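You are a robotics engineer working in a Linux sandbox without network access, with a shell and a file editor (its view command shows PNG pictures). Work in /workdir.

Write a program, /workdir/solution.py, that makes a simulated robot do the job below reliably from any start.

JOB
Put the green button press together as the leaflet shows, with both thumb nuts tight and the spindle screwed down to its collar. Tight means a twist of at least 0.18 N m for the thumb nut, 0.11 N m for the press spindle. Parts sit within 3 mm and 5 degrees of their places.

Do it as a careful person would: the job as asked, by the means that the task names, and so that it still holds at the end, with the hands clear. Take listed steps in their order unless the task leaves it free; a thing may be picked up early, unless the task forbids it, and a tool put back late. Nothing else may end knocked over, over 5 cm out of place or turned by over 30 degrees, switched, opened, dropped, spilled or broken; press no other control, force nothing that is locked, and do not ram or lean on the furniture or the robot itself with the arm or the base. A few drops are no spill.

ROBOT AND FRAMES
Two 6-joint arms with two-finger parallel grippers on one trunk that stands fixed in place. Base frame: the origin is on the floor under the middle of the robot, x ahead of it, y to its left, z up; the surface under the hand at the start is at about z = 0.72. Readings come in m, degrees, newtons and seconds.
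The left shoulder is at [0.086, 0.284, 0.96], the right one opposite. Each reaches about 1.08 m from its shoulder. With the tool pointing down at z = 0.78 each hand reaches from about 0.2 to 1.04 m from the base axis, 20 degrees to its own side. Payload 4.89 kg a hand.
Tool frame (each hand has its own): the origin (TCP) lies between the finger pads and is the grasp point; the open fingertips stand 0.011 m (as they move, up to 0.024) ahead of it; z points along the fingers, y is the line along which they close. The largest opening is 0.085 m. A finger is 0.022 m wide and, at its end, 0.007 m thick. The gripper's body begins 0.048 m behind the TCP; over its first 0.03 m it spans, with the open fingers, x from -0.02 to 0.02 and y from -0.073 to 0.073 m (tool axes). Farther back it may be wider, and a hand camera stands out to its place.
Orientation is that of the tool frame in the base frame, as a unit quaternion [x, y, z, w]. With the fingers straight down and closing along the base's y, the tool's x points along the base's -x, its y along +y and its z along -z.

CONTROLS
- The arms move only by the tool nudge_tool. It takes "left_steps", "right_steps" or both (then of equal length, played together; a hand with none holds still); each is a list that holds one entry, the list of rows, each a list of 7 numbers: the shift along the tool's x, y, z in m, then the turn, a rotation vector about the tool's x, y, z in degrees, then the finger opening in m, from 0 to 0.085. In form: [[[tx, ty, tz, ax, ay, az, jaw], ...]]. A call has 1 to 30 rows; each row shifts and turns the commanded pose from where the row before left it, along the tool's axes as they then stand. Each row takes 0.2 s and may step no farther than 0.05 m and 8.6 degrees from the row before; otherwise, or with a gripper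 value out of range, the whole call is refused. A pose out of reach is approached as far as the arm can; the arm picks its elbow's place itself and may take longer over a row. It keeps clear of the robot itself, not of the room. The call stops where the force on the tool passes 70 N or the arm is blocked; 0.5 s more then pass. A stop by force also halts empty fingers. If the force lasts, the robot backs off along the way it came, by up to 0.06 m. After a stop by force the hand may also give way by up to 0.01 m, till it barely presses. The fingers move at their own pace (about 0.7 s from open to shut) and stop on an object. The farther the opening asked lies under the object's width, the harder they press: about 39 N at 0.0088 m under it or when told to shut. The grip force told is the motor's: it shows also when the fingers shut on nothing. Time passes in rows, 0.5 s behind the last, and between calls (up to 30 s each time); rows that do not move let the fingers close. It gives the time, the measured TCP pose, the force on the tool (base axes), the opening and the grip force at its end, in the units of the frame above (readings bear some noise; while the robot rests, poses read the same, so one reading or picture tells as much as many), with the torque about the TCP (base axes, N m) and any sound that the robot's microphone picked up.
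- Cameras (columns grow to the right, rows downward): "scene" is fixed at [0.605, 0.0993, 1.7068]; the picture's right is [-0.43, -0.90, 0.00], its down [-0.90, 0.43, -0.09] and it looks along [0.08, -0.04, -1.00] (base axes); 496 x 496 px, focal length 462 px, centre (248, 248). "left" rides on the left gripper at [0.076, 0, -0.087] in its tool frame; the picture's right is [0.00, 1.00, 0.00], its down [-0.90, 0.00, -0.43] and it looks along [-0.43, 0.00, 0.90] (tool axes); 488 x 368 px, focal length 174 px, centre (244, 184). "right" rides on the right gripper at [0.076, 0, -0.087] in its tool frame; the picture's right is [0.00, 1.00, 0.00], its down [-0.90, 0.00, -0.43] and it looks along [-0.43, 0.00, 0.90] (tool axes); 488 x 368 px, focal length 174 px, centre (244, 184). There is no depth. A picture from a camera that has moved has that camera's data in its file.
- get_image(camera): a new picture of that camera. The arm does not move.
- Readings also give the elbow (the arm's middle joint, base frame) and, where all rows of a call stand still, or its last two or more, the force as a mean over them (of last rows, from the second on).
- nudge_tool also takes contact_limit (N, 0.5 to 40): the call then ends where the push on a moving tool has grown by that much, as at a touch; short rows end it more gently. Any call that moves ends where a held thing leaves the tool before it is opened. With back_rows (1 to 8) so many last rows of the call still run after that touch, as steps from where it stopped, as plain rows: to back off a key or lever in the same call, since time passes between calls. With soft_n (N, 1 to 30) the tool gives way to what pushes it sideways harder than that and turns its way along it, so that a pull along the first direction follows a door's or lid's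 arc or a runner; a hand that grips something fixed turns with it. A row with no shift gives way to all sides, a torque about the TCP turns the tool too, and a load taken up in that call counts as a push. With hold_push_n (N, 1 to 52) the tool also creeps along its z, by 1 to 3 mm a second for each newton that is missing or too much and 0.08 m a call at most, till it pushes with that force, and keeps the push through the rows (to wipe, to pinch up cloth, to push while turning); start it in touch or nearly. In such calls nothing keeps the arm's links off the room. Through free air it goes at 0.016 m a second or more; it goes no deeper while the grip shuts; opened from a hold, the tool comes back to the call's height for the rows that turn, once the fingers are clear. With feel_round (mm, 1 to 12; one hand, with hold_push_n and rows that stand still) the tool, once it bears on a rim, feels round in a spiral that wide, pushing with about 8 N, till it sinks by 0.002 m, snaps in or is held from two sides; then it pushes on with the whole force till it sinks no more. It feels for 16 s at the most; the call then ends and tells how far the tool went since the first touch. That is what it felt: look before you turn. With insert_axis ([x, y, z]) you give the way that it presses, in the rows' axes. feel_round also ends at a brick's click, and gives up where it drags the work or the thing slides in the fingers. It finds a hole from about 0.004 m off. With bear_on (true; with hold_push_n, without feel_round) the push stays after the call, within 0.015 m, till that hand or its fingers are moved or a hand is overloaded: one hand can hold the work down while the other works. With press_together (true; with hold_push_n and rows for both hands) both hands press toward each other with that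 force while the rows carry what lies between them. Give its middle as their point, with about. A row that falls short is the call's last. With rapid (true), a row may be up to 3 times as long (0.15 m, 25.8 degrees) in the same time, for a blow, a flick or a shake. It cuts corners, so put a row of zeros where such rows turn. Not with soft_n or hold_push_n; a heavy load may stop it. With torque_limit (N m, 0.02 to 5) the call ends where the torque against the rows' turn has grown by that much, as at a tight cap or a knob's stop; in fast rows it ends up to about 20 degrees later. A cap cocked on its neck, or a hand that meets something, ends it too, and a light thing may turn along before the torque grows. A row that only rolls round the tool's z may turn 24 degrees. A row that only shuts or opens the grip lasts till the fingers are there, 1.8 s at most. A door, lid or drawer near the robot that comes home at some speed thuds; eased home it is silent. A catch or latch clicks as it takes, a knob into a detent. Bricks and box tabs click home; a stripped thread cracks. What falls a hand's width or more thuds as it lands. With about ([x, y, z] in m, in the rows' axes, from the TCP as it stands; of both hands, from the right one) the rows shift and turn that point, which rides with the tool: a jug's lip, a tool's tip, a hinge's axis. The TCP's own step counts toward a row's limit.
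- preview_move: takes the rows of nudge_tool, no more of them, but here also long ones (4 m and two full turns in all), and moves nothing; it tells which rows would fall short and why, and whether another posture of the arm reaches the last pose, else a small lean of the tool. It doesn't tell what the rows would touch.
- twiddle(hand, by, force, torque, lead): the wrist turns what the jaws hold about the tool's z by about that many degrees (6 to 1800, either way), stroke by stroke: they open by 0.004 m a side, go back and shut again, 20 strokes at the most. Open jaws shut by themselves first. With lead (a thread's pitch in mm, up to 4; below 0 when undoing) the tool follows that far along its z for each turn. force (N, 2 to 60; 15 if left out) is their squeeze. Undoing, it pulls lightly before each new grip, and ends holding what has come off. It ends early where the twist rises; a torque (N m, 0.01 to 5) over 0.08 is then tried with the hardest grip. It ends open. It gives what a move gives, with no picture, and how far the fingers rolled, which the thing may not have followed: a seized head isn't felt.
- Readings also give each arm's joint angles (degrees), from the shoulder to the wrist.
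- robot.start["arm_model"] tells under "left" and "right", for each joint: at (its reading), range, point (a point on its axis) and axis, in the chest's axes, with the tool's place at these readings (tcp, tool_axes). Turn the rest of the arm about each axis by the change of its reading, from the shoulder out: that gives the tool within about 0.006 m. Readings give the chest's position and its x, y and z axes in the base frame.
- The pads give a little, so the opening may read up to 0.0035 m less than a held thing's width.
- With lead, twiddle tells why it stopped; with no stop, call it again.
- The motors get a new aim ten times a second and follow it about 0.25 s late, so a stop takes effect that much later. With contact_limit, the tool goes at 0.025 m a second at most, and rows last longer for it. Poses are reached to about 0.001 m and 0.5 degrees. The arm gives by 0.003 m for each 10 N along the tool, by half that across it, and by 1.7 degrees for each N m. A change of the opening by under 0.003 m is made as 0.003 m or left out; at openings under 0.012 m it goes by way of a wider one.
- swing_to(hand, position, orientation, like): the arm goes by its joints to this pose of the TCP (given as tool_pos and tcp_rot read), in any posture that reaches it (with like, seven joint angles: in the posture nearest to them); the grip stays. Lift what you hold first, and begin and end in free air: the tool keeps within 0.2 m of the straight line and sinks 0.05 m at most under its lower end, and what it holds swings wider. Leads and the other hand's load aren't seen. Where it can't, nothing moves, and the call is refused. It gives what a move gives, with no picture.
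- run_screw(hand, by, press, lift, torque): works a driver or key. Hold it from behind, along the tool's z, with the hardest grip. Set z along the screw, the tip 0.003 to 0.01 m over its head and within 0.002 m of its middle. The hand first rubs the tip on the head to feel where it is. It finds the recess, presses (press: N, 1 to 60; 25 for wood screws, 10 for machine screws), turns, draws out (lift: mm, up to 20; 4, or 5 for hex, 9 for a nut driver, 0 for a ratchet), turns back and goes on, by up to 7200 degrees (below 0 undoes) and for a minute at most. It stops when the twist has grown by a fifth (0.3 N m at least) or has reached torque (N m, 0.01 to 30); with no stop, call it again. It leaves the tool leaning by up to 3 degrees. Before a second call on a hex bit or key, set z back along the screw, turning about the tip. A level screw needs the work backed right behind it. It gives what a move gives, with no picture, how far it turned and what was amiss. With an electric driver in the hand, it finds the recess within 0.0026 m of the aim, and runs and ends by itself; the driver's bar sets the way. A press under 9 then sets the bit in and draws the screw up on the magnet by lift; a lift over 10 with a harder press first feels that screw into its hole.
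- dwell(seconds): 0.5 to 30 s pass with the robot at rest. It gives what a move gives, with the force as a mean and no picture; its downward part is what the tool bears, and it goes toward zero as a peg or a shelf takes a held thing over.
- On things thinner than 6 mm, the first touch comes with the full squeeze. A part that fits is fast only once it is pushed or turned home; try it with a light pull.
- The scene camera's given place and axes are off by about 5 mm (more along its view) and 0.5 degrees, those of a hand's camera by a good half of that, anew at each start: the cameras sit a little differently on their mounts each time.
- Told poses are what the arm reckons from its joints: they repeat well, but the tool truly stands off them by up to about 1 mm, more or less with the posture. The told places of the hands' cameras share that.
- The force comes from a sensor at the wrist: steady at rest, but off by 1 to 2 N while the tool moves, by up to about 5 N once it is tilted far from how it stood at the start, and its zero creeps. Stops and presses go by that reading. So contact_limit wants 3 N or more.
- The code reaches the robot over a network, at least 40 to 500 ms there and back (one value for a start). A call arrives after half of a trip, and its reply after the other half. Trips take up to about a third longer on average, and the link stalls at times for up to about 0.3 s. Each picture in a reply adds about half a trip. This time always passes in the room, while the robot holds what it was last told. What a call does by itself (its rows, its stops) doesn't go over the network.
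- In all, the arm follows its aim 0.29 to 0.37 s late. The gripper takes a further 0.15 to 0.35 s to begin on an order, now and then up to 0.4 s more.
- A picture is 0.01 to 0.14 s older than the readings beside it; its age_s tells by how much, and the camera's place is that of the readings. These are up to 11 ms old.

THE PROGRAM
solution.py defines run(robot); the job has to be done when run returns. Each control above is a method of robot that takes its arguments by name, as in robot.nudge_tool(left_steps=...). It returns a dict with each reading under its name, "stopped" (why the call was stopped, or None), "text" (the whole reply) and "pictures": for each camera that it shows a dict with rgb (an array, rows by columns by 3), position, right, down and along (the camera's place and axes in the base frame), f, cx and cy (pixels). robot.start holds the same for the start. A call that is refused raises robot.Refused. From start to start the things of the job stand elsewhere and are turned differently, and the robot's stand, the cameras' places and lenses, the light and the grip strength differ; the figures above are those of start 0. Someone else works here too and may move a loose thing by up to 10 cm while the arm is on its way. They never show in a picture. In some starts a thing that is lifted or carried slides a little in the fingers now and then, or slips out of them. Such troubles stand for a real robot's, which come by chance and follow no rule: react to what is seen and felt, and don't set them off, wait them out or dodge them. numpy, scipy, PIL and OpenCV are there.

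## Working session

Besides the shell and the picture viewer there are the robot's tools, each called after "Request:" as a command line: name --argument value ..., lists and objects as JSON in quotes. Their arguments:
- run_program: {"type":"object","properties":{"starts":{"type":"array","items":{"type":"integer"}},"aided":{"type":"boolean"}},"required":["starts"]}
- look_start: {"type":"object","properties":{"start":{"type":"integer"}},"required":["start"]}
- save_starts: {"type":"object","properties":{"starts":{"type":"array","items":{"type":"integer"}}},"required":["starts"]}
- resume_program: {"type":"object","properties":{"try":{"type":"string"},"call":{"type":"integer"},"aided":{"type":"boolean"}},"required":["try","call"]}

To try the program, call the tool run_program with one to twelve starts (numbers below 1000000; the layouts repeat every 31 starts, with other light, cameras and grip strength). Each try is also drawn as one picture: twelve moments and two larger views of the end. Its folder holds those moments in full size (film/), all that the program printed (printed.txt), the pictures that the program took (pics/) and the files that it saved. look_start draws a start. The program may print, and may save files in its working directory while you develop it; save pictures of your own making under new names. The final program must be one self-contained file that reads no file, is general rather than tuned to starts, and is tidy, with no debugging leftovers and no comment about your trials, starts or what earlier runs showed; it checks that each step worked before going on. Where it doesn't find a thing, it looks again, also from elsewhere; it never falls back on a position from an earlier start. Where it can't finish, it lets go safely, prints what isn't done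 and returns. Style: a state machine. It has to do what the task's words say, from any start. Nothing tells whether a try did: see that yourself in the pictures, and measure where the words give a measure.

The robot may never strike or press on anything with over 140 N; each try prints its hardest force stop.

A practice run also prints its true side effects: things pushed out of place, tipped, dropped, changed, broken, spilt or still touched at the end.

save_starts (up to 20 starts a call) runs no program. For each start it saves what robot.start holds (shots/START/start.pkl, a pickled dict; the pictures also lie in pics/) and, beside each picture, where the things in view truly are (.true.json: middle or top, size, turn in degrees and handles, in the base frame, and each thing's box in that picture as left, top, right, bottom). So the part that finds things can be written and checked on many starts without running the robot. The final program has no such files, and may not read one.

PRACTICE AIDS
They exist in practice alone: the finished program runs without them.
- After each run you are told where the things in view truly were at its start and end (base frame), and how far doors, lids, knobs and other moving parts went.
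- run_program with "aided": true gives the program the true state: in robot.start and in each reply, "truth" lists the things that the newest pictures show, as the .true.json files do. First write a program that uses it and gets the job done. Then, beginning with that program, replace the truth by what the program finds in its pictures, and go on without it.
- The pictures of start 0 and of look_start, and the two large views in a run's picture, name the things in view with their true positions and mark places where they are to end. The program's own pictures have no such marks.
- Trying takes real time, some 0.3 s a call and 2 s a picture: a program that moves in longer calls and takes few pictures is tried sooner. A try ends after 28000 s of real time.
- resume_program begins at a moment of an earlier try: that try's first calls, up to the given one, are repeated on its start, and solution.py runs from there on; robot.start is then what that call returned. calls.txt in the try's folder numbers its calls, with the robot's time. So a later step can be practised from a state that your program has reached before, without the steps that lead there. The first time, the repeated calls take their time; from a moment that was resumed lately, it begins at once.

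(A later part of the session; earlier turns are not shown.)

Request:
run_program --starts '[0,1,13,21,23,28]' --aided true

```text
start 0: the program ran to its end; ended at 73 s after 34 calls; force stops 0; side effects: none; picture: runs/011_start0/film.png
truly, at the start (base frame, m): lower die middle [0.739, -0.137, 0.737], turned 42.0 degrees; die ring middle [0.644, 0.135, 0.731], turned -59.0 degrees; die spring middle [0.683, 0.302, 0.746], turned 93.0 degrees; die spring middle [0.646, 0.219, 0.746], turned -175.0 degrees; ram plate middle [0.794, 0.283, 0.726], turned -91.0 degrees; upper die middle [0.616, 0.052, 0.737], turned -95.0 degrees; press bridge middle [0.917, 0.165, 0.73], turned 114.0 degrees; thumb nut middle [0.897, -0.154, 0.727], turned 64.0 degrees; thumb nut middle [0.615, -0.137, 0.727], turned 125.0 degrees; press spindle middle [0.707, 0.03, 0.736], turned -30.0 degrees; large flower button middle [0.705, -0.319, 0.724], turned 106.0 degrees; large flower button middle [0.789, -0.321, 0.724], turned -125.0 degrees; brooch back middle [0.69, -0.44, 0.735], turned -95.0 degrees; large flower button middle [0.876, -0.32, 0.724], turned 4.0 degrees; spindle block middle [0.875, -0.055, 0.74], turned -90.0 degrees; press base middle [0.785, 0.075, 0.788], turned -90.0 degrees
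truly, at the end (base frame, m): lower die middle [0.739, -0.137, 0.737], turned 42.0 degrees; die ring middle [0.644, 0.135, 0.731], turned -59.0 degrees; die spring middle [0.683, 0.302, 0.746], turned 93.0 degrees; die spring middle [0.646, 0.219, 0.746], turned -175.0 degrees; ram plate middle [0.794, 0.283, 0.726], turned -91.0 degrees; upper die middle [0.616, 0.052, 0.737], turned -95.0 degrees; press bridge middle [0.917, 0.165, 0.73], turned 114.0 degrees; thumb nut middle [0.897, -0.154, 0.727], turned 64.0 degrees; thumb nut middle [0.615, -0.137, 0.727], turned 125.0 degrees; press spindle middle [0.707, 0.03, 0.736], turned -30.0 degrees; press base middle [0.785, 0.075, 0.788], turned -90.0 degrees; spindle block middle [0.875, -0.055, 0.74], turned -90.0 degrees; large flower button middle [0.705, -0.319, 0.724], turned 106.0 degrees; large flower button middle [0.789, -0.321, 0.724], turned -125.0 degrees

start 1: the program ran to its end; ended at 49 s after 23 calls; force stops 0; side effects: none; picture: runs/011_start1/film.png
truly, at the start (base frame, m): lower die middle [0.764, -0.231, 0.737], turned 99.0 degrees; die ring middle [0.742, -0.129, 0.731], turned 96.0 degrees; die spring middle [0.574, 0.175, 0.746], turned 59.0 degrees; die spring middle [0.639, -0.055, 0.746], turned 84.0 degrees; ram plate middle [0.633, 0.272, 0.726], turned -24.0 degrees; upper die middle [0.865, -0.228, 0.737], turned 43.0 degrees; press bridge middle [0.809, 0.251, 0.73], turned 139.0 degrees; thumb nut middle [0.58, -0.1, 0.727], turned 167.0 degrees; thumb nut middle [0.756, -0.297, 0.727], turned 152.0 degrees; press spindle middle [0.867, -0.003, 0.736], turned 66.0 degrees; large flower button middle [0.655, -0.369, 0.724], turned 106.0 degrees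; spindle block middle [0.825, -0.105, 0.74], turned -90.0 degrees; press base middle [0.735, 0.025, 0.788], turned -90.0 degrees; large flower button middle [0.739, -0.371, 0.724], turned -125.0 degrees
truly, at the end (base frame, m): lower die middle [0.764, -0.231, 0.737], turned 99.0 degrees; die ring middle [0.742, -0.129, 0.731], turned 96.0 degrees; die spring middle [0.574, 0.175, 0.746], turned 59.0 degrees; die spring middle [0.639, -0.055, 0.746], turned 84.0 degrees; ram plate middle [0.633, 0.272, 0.726], turned -24.0 degrees; upper die middle [0.865, -0.228, 0.737], turned 43.0 degrees; press bridge middle [0.809, 0.251, 0.73], turned 139.0 degrees; thumb nut middle [0.58, -0.1, 0.727], turned 167.0 degrees; thumb nut middle [0.756, -0.297, 0.727], turned 152.0 degrees; press spindle middle [0.867, -0.003, 0.736], turned 66.0 degrees; brooch back middle [0.64, -0.49, 0.735], turned -95.0 degrees; large flower button middle [0.655, -0.369, 0.724], turned 106.0 degrees; brooch back middle [0.64, -0.555, 0.735], turned 4.0 degrees; brooch back middle [0.64, -0.62, 0.735], turned 103.0 degrees; large flower button middle [0.739, -0.371, 0.724], turned -125.0 degrees; brooch jig middle [0.727, -0.555, 0.728], turned -90.0 degrees

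start 13: the program ran to its end; ended at 43 s after 23 calls; force stops 0; side effects: none; picture: runs/011_start13/film.png
truly, at the start (base frame, m): lower die middle [0.694, 0.098, 0.737], turned -151.0 degrees; die ring middle [0.762, -0.179, 0.731], turned 33.0 degrees; die spring middle [0.815, -0.138, 0.746], turned 81.0 degrees; die spring middle [0.552, 0.112, 0.746], turned -92.0 degrees; ram plate middle [0.782, 0.222, 0.726], turned 81.0 degrees; upper die middle [0.974, -0.154, 0.737], turned 42.0 degrees; press bridge middle [0.605, -0.013, 0.73], turned 150.0 degrees; thumb nut middle [0.974, -0.049, 0.727], turned 29.0 degrees; thumb nut middle [0.747, -0.069, 0.727], turned -3.0 degrees; press spindle middle [0.856, -0.224, 0.736], turned 176.0 degrees; press base middle [0.856, 0.043, 0.788], turned -45.0 degrees
truly, at the end (base frame, m): lower die middle [0.694, 0.098, 0.737], turned -151.0 degrees; die ring middle [0.762, -0.179, 0.731], turned 33.0 degrees; die spring middle [0.815, -0.138, 0.746], turned 81.0 degrees; die spring middle [0.552, 0.112, 0.746], turned -92.0 degrees; ram plate middle [0.782, 0.222, 0.726], turned 81.0 degrees; upper die middle [0.974, -0.154, 0.737], turned 42.0 degrees; press bridge middle [0.605, -0.013, 0.73], turned 150.0 degrees; thumb nut middle [0.974, -0.049, 0.727], turned 29.0 degrees; thumb nut middle [0.747, -0.069, 0.727], turned -3.0 degrees; press spindle middle [0.856, -0.224, 0.736], turned 176.0 degrees

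start 21: the program ran to its end; ended at 47 s after 23 calls; force stops 0; side effects: none; picture: runs/011_start21/film.png
truly, at the start (base frame, m): lower die middle [0.696, -0.164, 0.737], turned 96.0 degrees; die ring middle [0.797, -0.28, 0.731], turned 7.0 degrees; die spring middle [0.767, 0.228, 0.746], turned 64.0 degrees; die spring middle [0.637, -0.036, 0.746], turned -12.0 degrees; ram plate middle [0.704, 0.21, 0.726], turned 86.0 degrees; upper die middle [0.823, -0.112, 0.737], turned 128.0 degrees; press bridge middle [0.865, 0.216, 0.73], turned -54.0 degrees; thumb nut middle [0.87, -0.272, 0.727], turned -64.0 degrees; thumb nut middle [0.973, 0.082, 0.727], turned -103.0 degrees; press spindle middle [0.78, -0.202, 0.736], turned -71.0 degrees; large flower button middle [0.755, -0.369, 0.724], turned 106.0 degrees
truly, at the end (base frame, m): lower die middle [0.696, -0.164, 0.737], turned 96.0 degrees; die ring middle [0.797, -0.28, 0.731], turned 7.0 degrees; die spring middle [0.767, 0.228, 0.746], turned 64.0 degrees; die spring middle [0.637, -0.036, 0.746], turned -12.0 degrees; ram plate middle [0.704, 0.21, 0.726], turned 86.0 degrees; upper die middle [0.823, -0.112, 0.737], turned 128.0 degrees; press bridge middle [0.865, 0.216, 0.73], turned -54.0 degrees; thumb nut middle [0.87, -0.272, 0.727], turned -64.0 degrees; thumb nut middle [0.973, 0.082, 0.727], turned -103.0 degrees; press spindle middle [0.78, -0.202, 0.736], turned -71.0 degrees; brooch back middle [0.74, -0.49, 0.735], turned -95.0 degrees; large flower button middle [0.755, -0.369, 0.724], turned 106.0 degrees; brooch back middle [0.74, -0.555, 0.735], turned 4.0 degrees

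start 23: the program ran to its end; ended at 52 s after 23 calls; force stops 0; side effects: none; picture: runs/011_start23/film.png
truly, at the start (base frame, m): lower die middle [0.707, -0.178, 0.737], turned -160.0 degrees; die ring middle [1.011, -0.192, 0.731], turned -154.0 degrees; die spring middle [0.778, 0.354, 0.746], turned 102.0 degrees; die spring middle [0.747, 0.177, 0.746], turned -77.0 degrees; ram plate middle [0.967, 0.125, 0.726], turned 73.0 degrees; upper die middle [0.599, 0.07, 0.737], turned 158.0 degrees; press bridge middle [0.926, 0.328, 0.73], turned -85.0 degrees; thumb nut middle [0.735, 0.069, 0.727], turned 80.0 degrees; thumb nut middle [0.714, -0.082, 0.727], turned 80.0 degrees; press spindle middle [0.916, -0.077, 0.736], turned -58.0 degrees; press base middle [0.835, 0.125, 0.788], turned -90.0 degrees; large flower button middle [0.755, -0.269, 0.724], turned 106.0 degrees
truly, at the end (base frame, m): lower die middle [0.707, -0.178, 0.737], turned -160.0 degrees; die ring middle [1.011, -0.192, 0.731], turned -154.0 degrees; die spring middle [0.778, 0.354, 0.746], turned 102.0 degrees; die spring middle [0.747, 0.177, 0.746], turned -77.0 degrees; ram plate middle [0.967, 0.125, 0.726], turned 73.0 degrees; upper die middle [0.599, 0.07, 0.737], turned 158.0 degrees; press bridge middle [0.926, 0.328, 0.73], turned -85.0 degrees; thumb nut middle [0.735, 0.069, 0.727], turned 80.0 degrees; thumb nut middle [0.714, -0.082, 0.727], turned 80.0 degrees; press spindle middle [0.916, -0.077, 0.736], turned -58.0 degrees; brooch back middle [0.74, -0.39, 0.735], turned -95.0 degrees; brooch back middle [0.74, -0.455, 0.735], turned 4.0 degrees; brooch back middle [0.74, -0.52, 0.735], turned 103.0 degrees; large flower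 button middle [0.755, -0.269, 0.724], turned 106.0 degrees

start 28: the program ran to its end; ended at 47 s after 23 calls; force stops 0; side effects: none; picture: runs/011_start28/film.png
truly, at the start (base frame, m): lower die middle [0.79, -0.247, 0.737], turned 41.0 degrees; die ring middle [1.032, -0.01, 0.731], turned 46.0 degrees; die spring middle [0.749, 0.032, 0.746], turned 44.0 degrees; die spring middle [0.737, 0.088, 0.746], turned 97.0 degrees; ram plate middle [0.825, 0.029, 0.726], turned -73.0 degrees; upper die middle [0.925, -0.153, 0.737], turned -16.0 degrees; press bridge middle [0.846, 0.266, 0.73], turned -152.0 degrees; thumb nut middle [0.821, -0.165, 0.727], turned -169.0 degrees; thumb nut middle [0.866, -0.103, 0.727], turned 89.0 degrees; press spindle middle [0.689, -0.097, 0.736], turned 137.0 degrees; large flower button middle [0.855, -0.369, 0.724], turned 106.0 degrees; brooch back middle [0.84, -0.49, 0.735], turned -95.0 degrees; large flower button middle [0.939, -0.371, 0.724], turned -125.0 degrees; brooch back middle [0.84, -0.555, 0.735], turned 4.0 degrees
truly, at the end (base frame, m): lower die middle [0.79, -0.247, 0.737], turned 41.0 degrees; die ring middle [1.032, -0.01, 0.731], turned 46.0 degrees; die spring middle [0.749, 0.032, 0.746], turned 44.0 degrees; die spring middle [0.737, 0.088, 0.746], turned 97.0 degrees; ram plate middle [0.825, 0.029, 0.726], turned -73.0 degrees; upper die middle [0.925, -0.153, 0.737], turned -16.0 degrees; press bridge middle [0.846, 0.266, 0.73], turned -152.0 degrees; thumb nut middle [0.821, -0.165, 0.727], turned -169.0 degrees; thumb nut middle [0.866, -0.103, 0.727], turned 89.0 degrees; press spindle middle [0.689, -0.097, 0.736], turned 137.0 degrees
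```

```bash
cd /workdir; ls; ls dev runs; wc -l dev/*.py
```

```text
dev
pics
runs
shots
solution.py
start0
tmp
dev:
e1.py
e2.py
e3.py
e4.py
e5.py
e6.py
e7.py
e8.py
lib.py
motion.py
p0_head.py
p1_shapes.py
p2_vision.py
p3_motion.py
spy.py

runs:
002_start1
004_start0
005_start0
006_start0
007_start0
007_start11
007_start5
007_start6
008_start0
009_start0
010_start0
011_start0
011_start1
011_start13
011_start21
011_start23
011_start28
   18 dev/e1.py
   29 dev/e2.py
   42 dev/e3.py
   35 dev/e4.py
   31 dev/e5.py
   55 dev/e6.py
   38 dev/e7.py
   22 dev/e8.py
   40 dev/lib.py
   67 dev/motion.py
   62 dev/p0_head.py
  141 dev/p1_shapes.py
  224 dev/p2_vision.py
   99 dev/p3_motion.py
   21 dev/spy.py
  924 total
```

```bash
cd /workdir/dev; cat p0_head.py p1_shapes.py
```

```text
"""Puts the button press together: a state machine over two arms and their hand cameras."""
import itertools
import math

import cv2
import numpy as np
from scipy.spatial.transform import Rotation

TABLE = 0.72
X, Y, Z = np.eye(3)


# ---------------------------------------------------------------- poses

def turn(axis, degrees):
    return Rotation.from_rotvec(np.radians(degrees) * np.asarray(axis, float)).as_matrix()


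def heading(vector):
    return math.degrees(math.atan2(vector[1], vector[0]))


def wrap(degrees, period=360.0):
    return (degrees + period / 2) % period - period / 2


def gap(a, b):
    """Distance between two points as seen from above."""
    return math.hypot(a[0] - b[0], a[1] - b[1])


class Pose:
    def __init__(self, p=(0, 0, 0), R=None):
        self.p = np.array(p, float)
        self.R = np.eye(3) if R is None else np.array(R, float)

    def __matmul__(self, other):
        return Pose(self.p + self.R @ other.p, self.R @ other.R)

    def __call__(self, points):
        return np.asarray(points, float) @ self.R.T + self.p

    def inverse(self):
        return Pose(-self.p @ self.R, self.R.T)

    def shifted(self, by):
        return Pose(self.p + by, self.R)

    def at_height(self, z):
        return Pose((self.p[0], self.p[1], z), self.R)

    def turned(self, R, about):
        return Pose(about + R @ (self.p - about), R @ self.R)

    def angle_to(self, other):
        return math.degrees(Rotation.from_matrix(self.R.T @ other.R).magnitude())


def tool_axes(yaw, lean=0.0):
    """Fingers down. At yaw 0 the camera is on the robot's side, and a lean points the fingers ahead."""
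    return turn(Z, yaw) @ turn(Y, -lean) @ np.diag([-1.0, 1.0, -1.0])


# ---------------------------------------------------------------- shapes (mm, z up from the underside)

class Prism:
    """A convex outline (counterclockwise) drawn up from z0 to z1; a cylinder if it has a radius."""

    def __init__(self, outline, z0, z1, trust=1.0, radius=None):
        self.outline = np.array(outline, float) / 1000
        self.z0, self.z1, self.trust = z0 / 1000, z1 / 1000, trust
        self.radius = radius and radius / 1000
        self.middle = self.outline.mean(0)
        sides = np.roll(self.outline, -1, 0) - self.outline
        out = np.c_[sides[:, 1], -sides[:, 0], np.zeros(len(sides))]
        out /= np.linalg.norm(out, axis=1, keepdims=True)
        self.normals = np.vstack([out, Z, -Z])
        self.offsets = np.r_[(out[:, :2] * self.outline).sum(1), self.z1, -self.z0]
        self.corners = np.vstack([np.c_[self.outline, np.full(len(sides), z)] for z in (self.z0, self.z1)])

    def depth_outside(self, points):
        return (points @ self.normals.T - self.offsets).max(-1)

    def hides(self, points, eye, grown):
        start = points @ self.normals.T - self.offsets - grown
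        rate = (eye - points) @ self.normals.T
        cross = -start / np.where(np.abs(rate) < 1e-9, 1e-9, rate)
        enter = np.where(rate < 0, cross, 0).max(1)
        leave = np.where(rate >= 0, cross, 1).min(1)
        return enter < leave

    def rim(self, z):
        """Points along the outline at a height, with their tangents."""
        if self.radius:
            count = int(np.clip(self.radius * 2400, 14, 44))
            a = np.arange(count) * 2 * np.pi / count
            flat = self.middle + self.radius * np.c_[np.cos(a), np.sin(a)]
            along = np.c_[-np.sin(a), np.cos(a)]
        else:
            flat, along = [], []
            for a, b in zip(self.outline, np.roll(self.outline, -1, 0)):
                length = np.linalg.norm(b - a)
                count = max(1, round(length / 0.005))
                flat += [a + (b - a) * (k + 1) / (count + 1) for k in range(count)]
                along += [(b - a) / length] * count
        return np.c_[flat, np.full(len(flat), z)], np.c_[along, np.zeros(len(flat))]

    def flanks(self, eye):
        """Points along the two sides that stand out as seen from the eye."""
        to_eye = eye[:2] - self.middle
        far = np.linalg.norm(to_eye)
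        if self.radius and far > 1.3 * self.radius:
            a = math.atan2(to_eye[1], to_eye[0]) + np.array([1, -1]) * math.acos(self.radius / far)
            flat = self.middle + self.radius * np.c_[np.cos(a), np.sin(a)]
        elif self.radius:
            flat = np.zeros((0, 2))
        else:
            facing = self.normals[:-2] @ eye > self.offsets[:-2]
            flat = self.outline[facing != np.roll(facing, 1)]
        heights = np.linspace(self.z0, self.z1, max(1, round((self.z1 - self.z0) / 0.004)) + 2)[1:-1]
        return np.array([(*f, z) for f in flat for z in heights]).reshape(-1, 3)


def polygon(radius, sides, x=0.0):
    a = np.arange(sides) * 2 * np.pi / sides
    return np.c_[x + radius * np.cos(a), radius * np.sin(a)]


def rod(diameter, z0, z1, x=0.0, trust=1.0):
    return Prism(polygon(diameter / 2, 16, x), z0, z1, trust, diameter / 2)


def box(x0, x1, y0, y1, z0, z1):
    return Prism([(x0, y0), (x1, y0), (x1, y1), (x0, y1)], z0, z1)


def slab(length, width, z1):
    return box(-length / 2, length / 2, -width / 2, width / 2, 0, z1)


class Shape:
    """A part: solid prisms, and bores whose rims show as further edges."""

    def __init__(self, name, solids, bores=()):
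        self.name, self.solids, self.bores = name, solids, bores
        self.height = max(s.z1 for s in solids)
        self.extent = max(np.linalg.norm(s.outline, axis=1).max() for s in solids)
        rims = [(*s.rim(z), share * s.trust, 0)
                for s in solids for z, share in ((s.z1, 1.0), (s.z0, 0.4))]
        rims += [(*b.rim(z), b.trust, facing) for b in bores for z, facing in ((b.z1, 1), (b.z0, -1))]
        self.points = np.vstack([r[0] for r in rims])
        self.tangents = np.vstack([r[1] for r in rims])
        self.trust = np.concatenate([np.full(len(r[0]), r[2]) for r in rims])
        self.facing = np.concatenate([np.full(len(r[0]), r[3]) for r in rims])

    def hides(self, points, eye, grown=-0.0003):
        return np.any([s.hides(points, eye, grown) for s in self.solids], axis=0)

    def edges(self, eye):
        """The edges that show from the eye (own frame): points, tangents and how far to trust them."""
        flanks = [(s.flanks(eye), 0.6 * s.trust) for s in self.solids]
        front = self.facing * (eye[2] - self.points[:, 2]) >= 0
        points = np.vstack([self.points[front]] + [f for f, _ in flanks])
        tangents = np.vstack([self.tangents[front]] + [np.tile(Z, (len(f), 1)) for f, _ in flanks])
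        trust = np.concatenate([self.trust[front]] + [np.full(len(f), t) for f, t in flanks])
        shown = ~self.hides(points, eye) & (trust > 0)
        return points[shown], tangents[shown], trust[shown]


POSTS = (-60, 60)
BASE = Shape("press base",
             [slab(176, 90, 22)] + [rod(12, 22, 112, x, 0.5) for x in POSTS]
             + [rod(8, 112, 135.5, x, 0.5) for x in POSTS], [rod(26, 10, 22)])
BLOCK = Shape("spindle block", [slab(60, 60, 40)], [rod(14, 0, 40)])
LOWER_DIE = Shape("lower die", [rod(24, 0, 10, trust=0.3), rod(34, 10, 24, trust=0.7), rod(25, 24, 34)])
RING = Shape("die ring", [rod(38, 0, 22)], [rod(27, 0, 22)])
SPRING = Shape("die spring", [rod(24, 0, 52)], [rod(14, 0, 52)])
RAM = Shape("ram plate", [slab(160, 36, 12)], [rod(20, 0, 12)] + [rod(14, 0, 12, x) for x in POSTS])
UPPER_DIE = Shape("upper die", [rod(18, 0, 24), rod(30, 24, 34)])
BRIDGE = Shape("press bridge", [slab(160, 36, 16), rod(26, 16, 20)],
               [rod(14, 0, 20)] + [rod(10, 0, 16, x) for x in POSTS])
NUT = Shape("thumb nut", [rod(16, 0, 5), rod(30, 5, 15)], [rod(8, 0, 15)])
SPINDLE = Shape("press spindle", [rod(8, 0, 22), rod(12, 22, 34), rod(18, 34, 38), rod(13, 38, 62),
                                  Prism(polygon(23.5, 6), 62, 76)])


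def fingertip(opening):
    """How far the fingertips stand ahead of the TCP: they swing on links as they close."""
    return math.sqrt(0.0572 ** 2 - (opening / 2 - 0.005) ** 2) - 0.0322


def gripper_solids(opening):
    """Fingers, links and palm in the tool frame."""
    half, tip = opening * 500, fingertip(opening) * 1000
    solids = [box(-20, 20, -45, 45, -90, -48)]
    for side in (1, -1):
        for x, y0, y1, z0, z1 in ((11, half, half + 8, tip - 38, tip),
                                  (8, half + 7, half + 15, tip - 50, tip - 12),
                                  (20, half, half + 31, tip - 62, tip - 36),
                                  (20, 10, max(half + 31, 62), -90, tip - 52)):
            solids.append(box(-x, x, *sorted((side * y0, side * y1)), z0, z1))
    return solids
```

```bash
cd /workdir/dev; cat p2_vision.py p3_motion.py
```

```text
# ---------------------------------------------------------------- seeing

class Thing:
    """A shape at a pose, with the share of its edges that the pictures bore out."""

    def __init__(self, shape, pose, match=0.0):
        self.shape, self.pose, self.match = shape, pose, match


class Mount:
    """How a hand's camera truly sits, against the place that is told for it."""

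    def __init__(self):
        self.error = np.zeros(6)
        self.pose = Pose()

    def correct(self, step):
        self.error = self.error + step
        self.pose = Pose(self.error[:3], Rotation.from_rotvec(self.error[3:]).as_matrix())


class View:
    """One picture from a hand's camera."""

    def __init__(self, picture, mount, tool, opening):
        self.told = Pose(picture["position"], np.c_[picture["right"], picture["down"], picture["along"]])
        self.mount, self.tool = mount, tool
        self.f = picture["f"]
        self.centre = np.array([picture["cx"], picture["cy"]]) - 0.5
        self.rgb = cv2.GaussianBlur(np.asarray(picture["rgb"], np.float32), (0, 0), 0.6)
        self.open = np.zeros(self.rgb.shape[:2], np.uint8)
        self.open[3:-3, 3:-3] = 1
        for solid in gripper_solids(opening):
            hull = cv2.convexHull(np.int32(np.round(self.project(tool(solid.corners))[0])))
            cv2.fillConvexPoly(self.open, hull, 0)
        self.open = cv2.erode(self.open, np.ones((5, 5), np.uint8))

    @property
    def camera(self):
        return self.told @ self.mount.pose

    def project(self, points):
        local = self.camera.inverse()(points)
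        depth = np.maximum(local[:, 2], 0.01)
        return local[:, :2] * (self.f / depth[:, None]) + self.centre, depth

    def shows(self, pixels):
        column, row = np.round(pixels).astype(int).T
        rows, columns = self.open.shape
        return self.open[np.clip(row, 0, rows - 1), np.clip(column, 0, columns - 1)] > 0

    def sample(self, pixels):
        pixels = np.float32(pixels)
        return cv2.remap(self.rgb, pixels[..., 0], pixels[..., 1], cv2.INTER_CUBIC, borderMode=cv2.BORDER_REPLICATE)

    def unhidden(self, points, others):
        shown = self.shows(self.project(points)[0])
        for other in others:
            own = other.pose.inverse()
            shown &= ~other.shape.hides(own(points), own(self.camera.p), 0.001)
        return shown

    def find_edges(self, shape, pose, reach, others=()):
        """Looks across each edge of the shape, up to reach pixels away, for a step in colour."""
        camera = self.camera
        points, tangents, trust = shape.edges(pose.inverse()(camera.p))
        points, tangents = pose(points), tangents @ pose.R.T
        pixels, depth = self.project(points)
        along = self.project(points + 0.001 * tangents)[0] - pixels
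        stretch = np.linalg.norm(along, axis=1)
        keep = self.unhidden(points, others) & (stretch > 0.00025 * self.f / depth)
        if keep.sum() < 6:
            return None
        points, pixels, depth, trust = points[keep], pixels[keep], depth[keep], trust[keep]
        along = along[keep] / stretch[keep, None]
        across = np.c_[along[:, 1], -along[:, 0]]
        steps = np.arange(-reach - 1, reach + 1.01, 0.5)
        lines = pixels[:, None] + steps[:, None] * across[:, None]
        left, middle, right = (self.sample(lines + k * along[:, None]) for k in (-1, 0, 1))
        colour = (left + middle + right) / 3
        slope = np.linalg.norm(colour[:, 2:] - colour[:, :-2], axis=2)
        before, at, after = slope[:, :-2], slope[:, 1:-1], slope[:, 2:]
        sideways = np.linalg.norm(right - left, axis=2)[:, 2:-2] / 2
        contrast = (at - 1.5 * sideways) / (colour[:, 2:-2].mean(2) + 30)
        strength = np.where((at >= before) & (at > after), np.clip(contrast, 0, None), 0)
        strength = strength ** 2 / (strength ** 2 + 0.07 ** 2)
        best = (strength * np.exp(-0.5 * (steps[2:-2] / reach) ** 2)).argmax(1)
        pick = np.arange(len(best)), best
        bend = np.minimum(before[pick] - 2 * at[pick] + after[pick], -1e-6)
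        offset = steps[2:-2][best] + np.clip(0.25 * (before[pick] - after[pick]) / bend, -0.25, 0.25)
        outward = -((pixels - self.centre) * across).sum(1)
        rate = (np.c_[self.f * across, outward] / depth[:, None]) @ camera.R.T
        return Edges(points, rate, offset, strength[pick], trust)

    def rectified(self, z, corner, size, cell):
        """The picture laid on the level plane at z: edge directions (angle doubled) and where it has any."""
        camera = self.camera
        plane = np.c_[cell * X, cell * Y, np.r_[corner, z] - camera.p]
        lens = np.array([[self.f, 0, self.centre[0]], [0, self.f, self.centre[1]], [0, 0, 1]])
        warp = lens @ camera.R.T @ plane
        flat = np.log(cv2.warpPerspective(self.rgb, warp, size, flags=cv2.INTER_LINEAR | cv2.WARP_INVERSE_MAP) + 30)
        valid = cv2.warpPerspective(self.open, warp, size, flags=cv2.INTER_NEAREST | cv2.WARP_INVERSE_MAP)
        columns, rows = np.ogrid[:size[0], :size[1]]
        near = np.hypot(corner[0] + cell * columns - camera.p[0], corner[1] + cell * rows - camera.p[1]).T
        valid = cv2.erode(valid, np.ones((3, 3), np.uint8)) * (near < 1.6 * (camera.p[2] - z))
        gx, gy = (cv2.Sobel(flat, cv2.CV_32F, *order, scale=1 / 8) for order in ((1, 0), (0, 1)))
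        xx, yy, xy = ((a * b) @ np.ones(3, np.float32) for a, b in ((gx, gx), (gy, gy), (gx, gy)))
        weight = valid / (xx + yy + 0.08 ** 2)
        return np.stack([(xx - yy) * weight, 2 * xy * weight, valid]).astype(np.float32)


class Edges:
    """Edge points of a shape, the pixels they move per metre across the edge, and what was found there."""

    def __init__(self, points, rate, offset, strength, trust):
        self.points, self.rate, self.offset, self.strength, self.trust = points, rate, offset, strength, trust

    def rates(self, about):
        return np.c_[self.rate, np.cross(self.points - about, self.rate)]

    def borne_out(self):
        return (self.trust * self.strength * np.exp(-0.5 * (self.offset / 0.8) ** 2)).sum()


def solve(rates, offset, weight, prior, pull, spread):
    """Robust least squares; prior holds how far each unknown may stray, pull how far it has."""
    step = np.zeros(rates.shape[1])
    for width in (spread, spread / 2, spread / 3):
        w = weight / (1 + ((offset - rates @ step) / max(width, 0.4)) ** 2)
        step = np.linalg.solve(rates.T @ (rates * w[:, None]) + np.diag(prior ** -2.0),
                               rates.T @ (w * offset) - pull * prior ** -2.0)
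    return step


def nudged(pose, step):
    return Pose(pose.p + step[:3], Rotation.from_rotvec(step[3:]).as_matrix() @ pose.R)


ON_TABLE = np.array([5e-3, 5e-3, 1e-6, 1e-6, 1e-6, 0.05])


def fit(shape, pose, views, others=(), freedom=ON_TABLE, reaches=(3, 2, 1.5, 1.5)):
    """Moves the shape till its edges lie on those in the pictures."""
    match = 0.0
    for reach in reaches:
        found = [e for e in (v.find_edges(shape, pose, reach, others) for v in views) if e]
        if not found:
            return Thing(shape, pose)
        match = sum(e.borne_out() for e in found) / (sum(e.trust.sum() for e in found) + 5)
        pose = nudged(pose, solve(np.vstack([e.rates(pose.p) for e in found]),
                                  np.concatenate([e.offset for e in found]),
                                  np.concatenate([e.strength * e.trust for e in found]), freedom, 0, reach))
    return Thing(shape, pose, match)


def calibrate(things, views, reaches=(5, 4, 3, 2, 2, 1.5, 1.5)):
    """Fits the things and the cameras' mounts together."""
    mounts = list({id(v.mount): v.mount for v in views}.values())
    prior = np.concatenate([ON_TABLE] * len(things) + [np.repeat([0.003, 0.005], 3)] * len(mounts))
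    for reach in reaches:
        rates, offset, weight = [], [], []
        for (k, thing), view in itertools.product(enumerate(things), views):
            edges = view.find_edges(thing.shape, thing.pose, reach, [t for t in things if t is not thing])
            if edges:
                camera, m = view.camera, len(things) + mounts.index(view.mount)
                row = np.zeros((len(edges.offset), len(prior)))
                row[:, 6 * k:6 * k + 6] = edges.rates(thing.pose.p)
                row[:, 6 * m:6 * m + 6] = -edges.rates(camera.p) @ np.kron(np.eye(2), camera.R)
                rates.append(row)
                offset.append(edges.offset)
                weight.append(edges.strength * edges.trust)
        pull = np.concatenate([np.zeros(6 * len(things))] + [m.error for m in mounts])
        steps = solve(np.vstack(rates), np.concatenate(offset), np.concatenate(weight), prior, pull, reach)
        steps = steps.reshape(-1, 6)
        for thing, step in zip(things, steps):
            thing.pose = nudged(thing.pose, step)
        for mount, step in zip(mounts, steps[len(things):]):
            mount.correct(step)


class EdgeMap:
    """The edges of several views, laid together on level planes, to search a patch of the table for shapes."""
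    CELL, BORDER = 0.002, 50

    def __init__(self, views, middle, radius, blur=0.5):
        self.views, self.blur, self.levels = views, blur, {}
        self.cells = 2 * round(radius / self.CELL) + 1
        self.corner = np.asarray(middle[:2]) - radius - self.BORDER * self.CELL

    def level(self, z):
        key = round(z / 0.002)
        if key not in self.levels:
            size = (self.cells + 2 * self.BORDER,) * 2
            total = sum(v.rectified(key * 0.002, self.corner, size, self.CELL) for v in self.views)
            self.levels[key] = [cv2.GaussianBlur(t / (total[2] + 0.5), (0, 0), self.blur) for t in total[:2]]
        return self.levels[key]

    def likely(self, shape, rest, yaws, count):
        """The best few poses for a shape that rests on the table as given."""
        points, tangents, trust = shape.edges(rest.inverse()(10 * Z))
        points, tangents = rest(points), tangents @ rest.R.T
        keep = np.flatnonzero((np.abs(tangents[:, 2]) < 0.7) & (trust > 0.5))
        keep = keep[::1 + len(keep) // 90]
        best = np.full((self.cells, self.cells), -np.inf, np.float32)
        best_yaw = np.zeros_like(best)
        for yaw in yaws:
            R = turn(Z, yaw)
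            score = np.zeros_like(best)
            for point, tangent in zip(points[keep] @ R.T, tangents[keep] @ R.T):
                i, j = np.round(point[:2] / self.CELL).astype(int) + self.BORDER
                double = 2 * math.atan2(tangent[1], tangent[0])
                for field, share in zip(self.level(TABLE + point[2]), (-math.cos(double), -math.sin(double))):
                    cv2.scaleAdd(field[j:j + self.cells, i:i + self.cells], share, score, score)
            best_yaw[score > best] = yaw
            best = np.maximum(best, score)
        poses = []
        for _ in range(count):
            j, i = np.unravel_index(best.argmax(), best.shape)
            place = self.corner + (np.array([i, j]) + self.BORDER) * self.CELL
            poses.append(Pose((*place, TABLE), turn(Z, float(best_yaw[j, i]))) @ rest)
            cv2.circle(best, (int(i), int(j)), 7, -1e9, -1)
        return poses


# ---------------------------------------------------------------- moving

class Trouble(Exception):
    """A step did not work out; the job looks again and takes it up anew."""


class Hand:
    """One arm with its gripper and camera. Goals are poses of the TCP in the base frame."""
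    LINKS, SIDESTEP, WRIST, TOOL = 0.817, 0.127, 0.1, 0.242

    def __init__(self, robot, readings, side):
        self.robot, self.readings, self.side = robot, readings, side
        self.sign = 1 if side == "left" else -1
        self.shoulder = np.add(readings["chest position"], readings["arm_model"][side]["point"][0])
        self.mount = Mount()
        self.aim, self.jaw = self.pose, 0.085
        self.rest = Pose((0.45, self.sign * 0.42, TABLE + 0.28), tool_axes(0))

    def reading(self, name):
        return self.readings[f"{self.side}_{name}"]

    @property
    def pose(self):
        return Pose(self.reading("tool_pos"), Rotation.from_quat(self.reading("tcp_rot")).as_matrix())

    def call(self, control, **arguments):
        reply = getattr(self.robot, control)(**arguments)
        self.readings.update(reply)
        return reply

    def bearing(self, pose):
        """The heading of the arm's plane."""
        to_wrist = pose.p - self.TOOL * pose.R[:, 2] - self.shoulder
        return heading(to_wrist) + self.sign * math.degrees(math.asin(self.SIDESTEP / max(gap(to_wrist, (0, 0)), 0.2)))

    def slack(self, pose):
        """How much farther the arm could stretch; below 0 the pose is out of its reach or its wrist's range."""
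        ahead, normal, _ = turn(Z, self.bearing(pose)).T
        link = np.cross(pose.R[:, 2], normal)
        if np.linalg.norm(link) < 0.4 or pose.R[:, 2] @ ahead < -0.6:
            return -1.0
        link /= np.linalg.norm(link)
        if -link @ pose.R[:, 0] < math.cos(math.radians(168)):
            return -1.0
        span = pose.p - self.TOOL * pose.R[:, 2] - self.WRIST * link - self.shoulder
        return self.LINKS - math.hypot(span @ ahead, span[2])

    def within_reach(self, pose, slack=0.012):
        """The pose, drawn toward the shoulder as far as need be."""
        back = -turn(Z, heading(pose.p - self.shoulder))[:, 0]
        poses = (pose.shifted(back * d) for d in np.arange(0, 0.4, 0.005))
        return next((p for p in poses if self.slack(p) >= slack), pose)

    def between(self, start, goal, step, swing=7.5):
        """Poses on the straight way to the goal; the wrist rolls the way round that its range allows."""
        ends = []
        for pose in (start, goal):
            tilt = Rotation.align_vectors([pose.R[:, 2]], [-Z])[0]
            bearing = self.bearing(pose)
            yaw = bearing + wrap(heading(-tilt.inv().apply(pose.R[:, 0])) - bearing)
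            ends.append(np.r_[pose.p, tilt.as_rotvec(degrees=True), yaw])
        change = ends[1] - ends[0]
        angle = np.linalg.norm(change[3:6]) + abs(change[6])
        count = max(1, math.ceil(max(np.linalg.norm(change[:3]) / step, angle / swing)))
        return [Pose(v[:3], Rotation.from_rotvec(v[3:6], degrees=True).as_matrix() @ tool_axes(v[6]))
                for v in np.linspace(*ends, count + 1)[1:]]

    def play(self, poses, **options):
        """Runs through the poses, one row each; returns why it was stopped, or None."""
        stopped = None
        for first in range(0, len(poses), 30):
            rows = []
            for pose in poses[first:first + 30]:
                row = self.aim.inverse() @ pose
                rows.append([*map(float, np.r_[row.p, Rotation.from_matrix(row.R).as_rotvec(degrees=True)]), self.jaw])
                self.aim = pose
            reply = self.call("nudge_tool", **{f"{self.side}_steps": [rows]}, **options)
            stopped = reply["stopped"]
            if stopped or "hold_push_n" in options or "out of reach" in reply["text"]:
                self.aim = self.pose
            if stopped:
                break
        return stopped

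    def move(self, *goals, step=0.045, settle=0, **options):
        poses = [self.aim]
        for goal in goals:
            poses += self.between(poses[-1], goal, step)
        return self.play(poses[1:] + [poses[-1]] * settle, **options)

    def set_jaw(self, opening):
        self.jaw = float(np.clip(opening, 0, 0.085))
        self.play([self.aim])

    def look(self):
        picture = self.call("get_image", camera=self.side)["pictures"][self.side]
        return View(picture, self.mount, self.pose, self.reading("width"))
```

```bash
cd /workdir/dev; cat lib.py spy.py e8.py
```

```text
import pickle, json, glob, time, os, sys
for _p in sorted(glob.glob('/workdir/dev/p[0-9]_*.py')):
    exec(compile(open(_p).read(), _p, 'exec'))
np.set_printoptions(precision=2, suppress=True, linewidth=180)
def mkview(d, side, mount):
    tool=Pose(d[side+'_tool_pos'], Rotation.from_quat(d[side+'_tcp_rot']).as_matrix())
    return View(d['pictures'][side], mount, tool, d[side+'_width'])
def draw(view, things, scale=2, crop=None, mask=False, gain=1.0):
    im=cv2.resize(np.clip(view.rgb[:,:,::-1]*gain,0,255).astype(np.uint8),None,fx=scale,fy=scale,interpolation=cv2.INTER_CUBIC)
    if mask:
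        m=cv2.resize(view.open,None,fx=scale,fy=scale,interpolation=cv2.INTER_NEAREST)
        cs,_=cv2.findContours(m,cv2.RETR_LIST,cv2.CHAIN_APPROX_NONE); cv2.drawContours(im,cs,-1,(255,255,0),1)
    for t in things:
        P,_,w=t.shape.edges(t.pose.inverse()(view.camera.p))
        P=t.pose(P); px=view.project(P)[0]
        for p,ok in zip(px,view.shows(px)):
            if ok: cv2.circle(im,tuple(int(v) for v in ((p+0.5)*scale-0.5).round()),1,(255,0,255),-1)
    if crop is not None:
        c,h=crop; u,v=((view.project(np.array([c]))[0][0])*scale).astype(int)
        im=cv2.copyMakeBorder(im,h,h,h,h,0); u=int(np.clip(u,0,im.shape[1]-2*h)); v=int(np.clip(v,0,im.shape[0]-2*h)); im=im[v:v+2*h,u:u+2*h]
    return im
def tile(ims,n,path='/workdir/tmp/m.png'):
    ims=list(ims)
    while len(ims)%n: ims.append(np.zeros_like(ims[0]))
    cv2.imwrite(path,np.vstack([np.hstack(ims[i:i+n]) for i in range(0,len(ims),n)]))
def load(run):
    f=open(f'/workdir/runs/{run}/log.pkl','rb'); out=[]
    while True:
        try: out.append(pickle.load(f))
        except EOFError: return out
def views_of(L, mounts):
    return [mkview(d,kw['camera'],mounts[kw['camera']]) for n,kw,d in L if n=='get_image']
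def truth_of(s):
    T={}
    for k in (s%31,s%31+31):
      for h in ('scene','left','right'):
        p=f'/workdir/shots/{k}/pics/000_{h}.true.json'
        if os.path.exists(p):
            for t in json.load(open(p))['things']: T[(t['name'],round(t['centre'][0],2),round(t['centre'][1],2))]=t
    return list(T.values())


# ---- development only: log of all calls
import pickle as _pickle
class _Spy:
    def __init__(s, robot):
        s.robot, s.start, s.Refused = robot, robot.start, robot.Refused
        s.last = dict(robot.start); s.f = open('log.pkl', 'wb'); s.n = 0
        s.dump('start', {}, robot.start)
    def dump(s, name, kw, r):
        d = dict(s.last); d['pictures'] = r.get('pictures', {})
        _pickle.dump((name, kw, d), s.f); s.f.flush()
    def __getattr__(s, name):
        def call(**kw):
            r = getattr(s.robot, name)(**kw); s.n += 1
            s.last.update(r); s.dump(name, kw, r)
            return r
        return call
_run = run
def run(robot):
    _run(_Spy(robot))
def run(robot):
    rd=dict(robot.start)
    H=[Hand(robot,rd,s) for s in ('left','right')]
    V=[View(robot.start['pictures'][h.side],h.mount,h.pose,0.085) for h in H]
    for h in H:
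        h.move(Pose((0.72,h.sign*0.19,1.03),tool_axes(-h.sign*20,12)),settle=2); V.append(h.look())
    b=max((fit(BASE,p,V) for p in EdgeMap(V,(0.78,0),0.25,blur=1.5).likely(BASE,Pose(),range(0,180,5),6)),key=lambda t:t.match)
    yaw=wrap(heading(b.pose.R[:,1]),180)
    F=Pose(b.pose.p,turn(Z,yaw))
    H[1].move(H[1].rest)
    for h in H:
        s=h.sign
        for u,v,z,y,l in ((-0.14,0.17,0.2,0,0),(0.07,0.19,0.2,0,15),(0,0.01,0.18,-90,0),(-0.01,0,0.18,50,0)):
            p=h.within_reach(F@Pose((u,s*v,z),tool_axes(s*y,l)))
            h.move(p,settle=2); h.look()
        h.move(h.rest)
    if 'start0' in __import__('os').getcwd():
        L,R=H
        z=np.array([0.45,-1,-0.15]); z/=np.linalg.norm(z); y=np.cross(z,Z); y/=np.linalg.norm(y)
        L.move(Pose((0.55,0.3,1.0),tool_axes(-30)),Pose((0.50,0.12,0.97),np.c_[np.cross(y,z),y,z]))
        for yw,w in ((24,0.085),(114,0.085),(114,0.04),(-66,0.0)):
            R.jaw=w; R.move(Pose((0.57,-0.04,0.92),tool_axes(yw)),settle=6); L.look()
```

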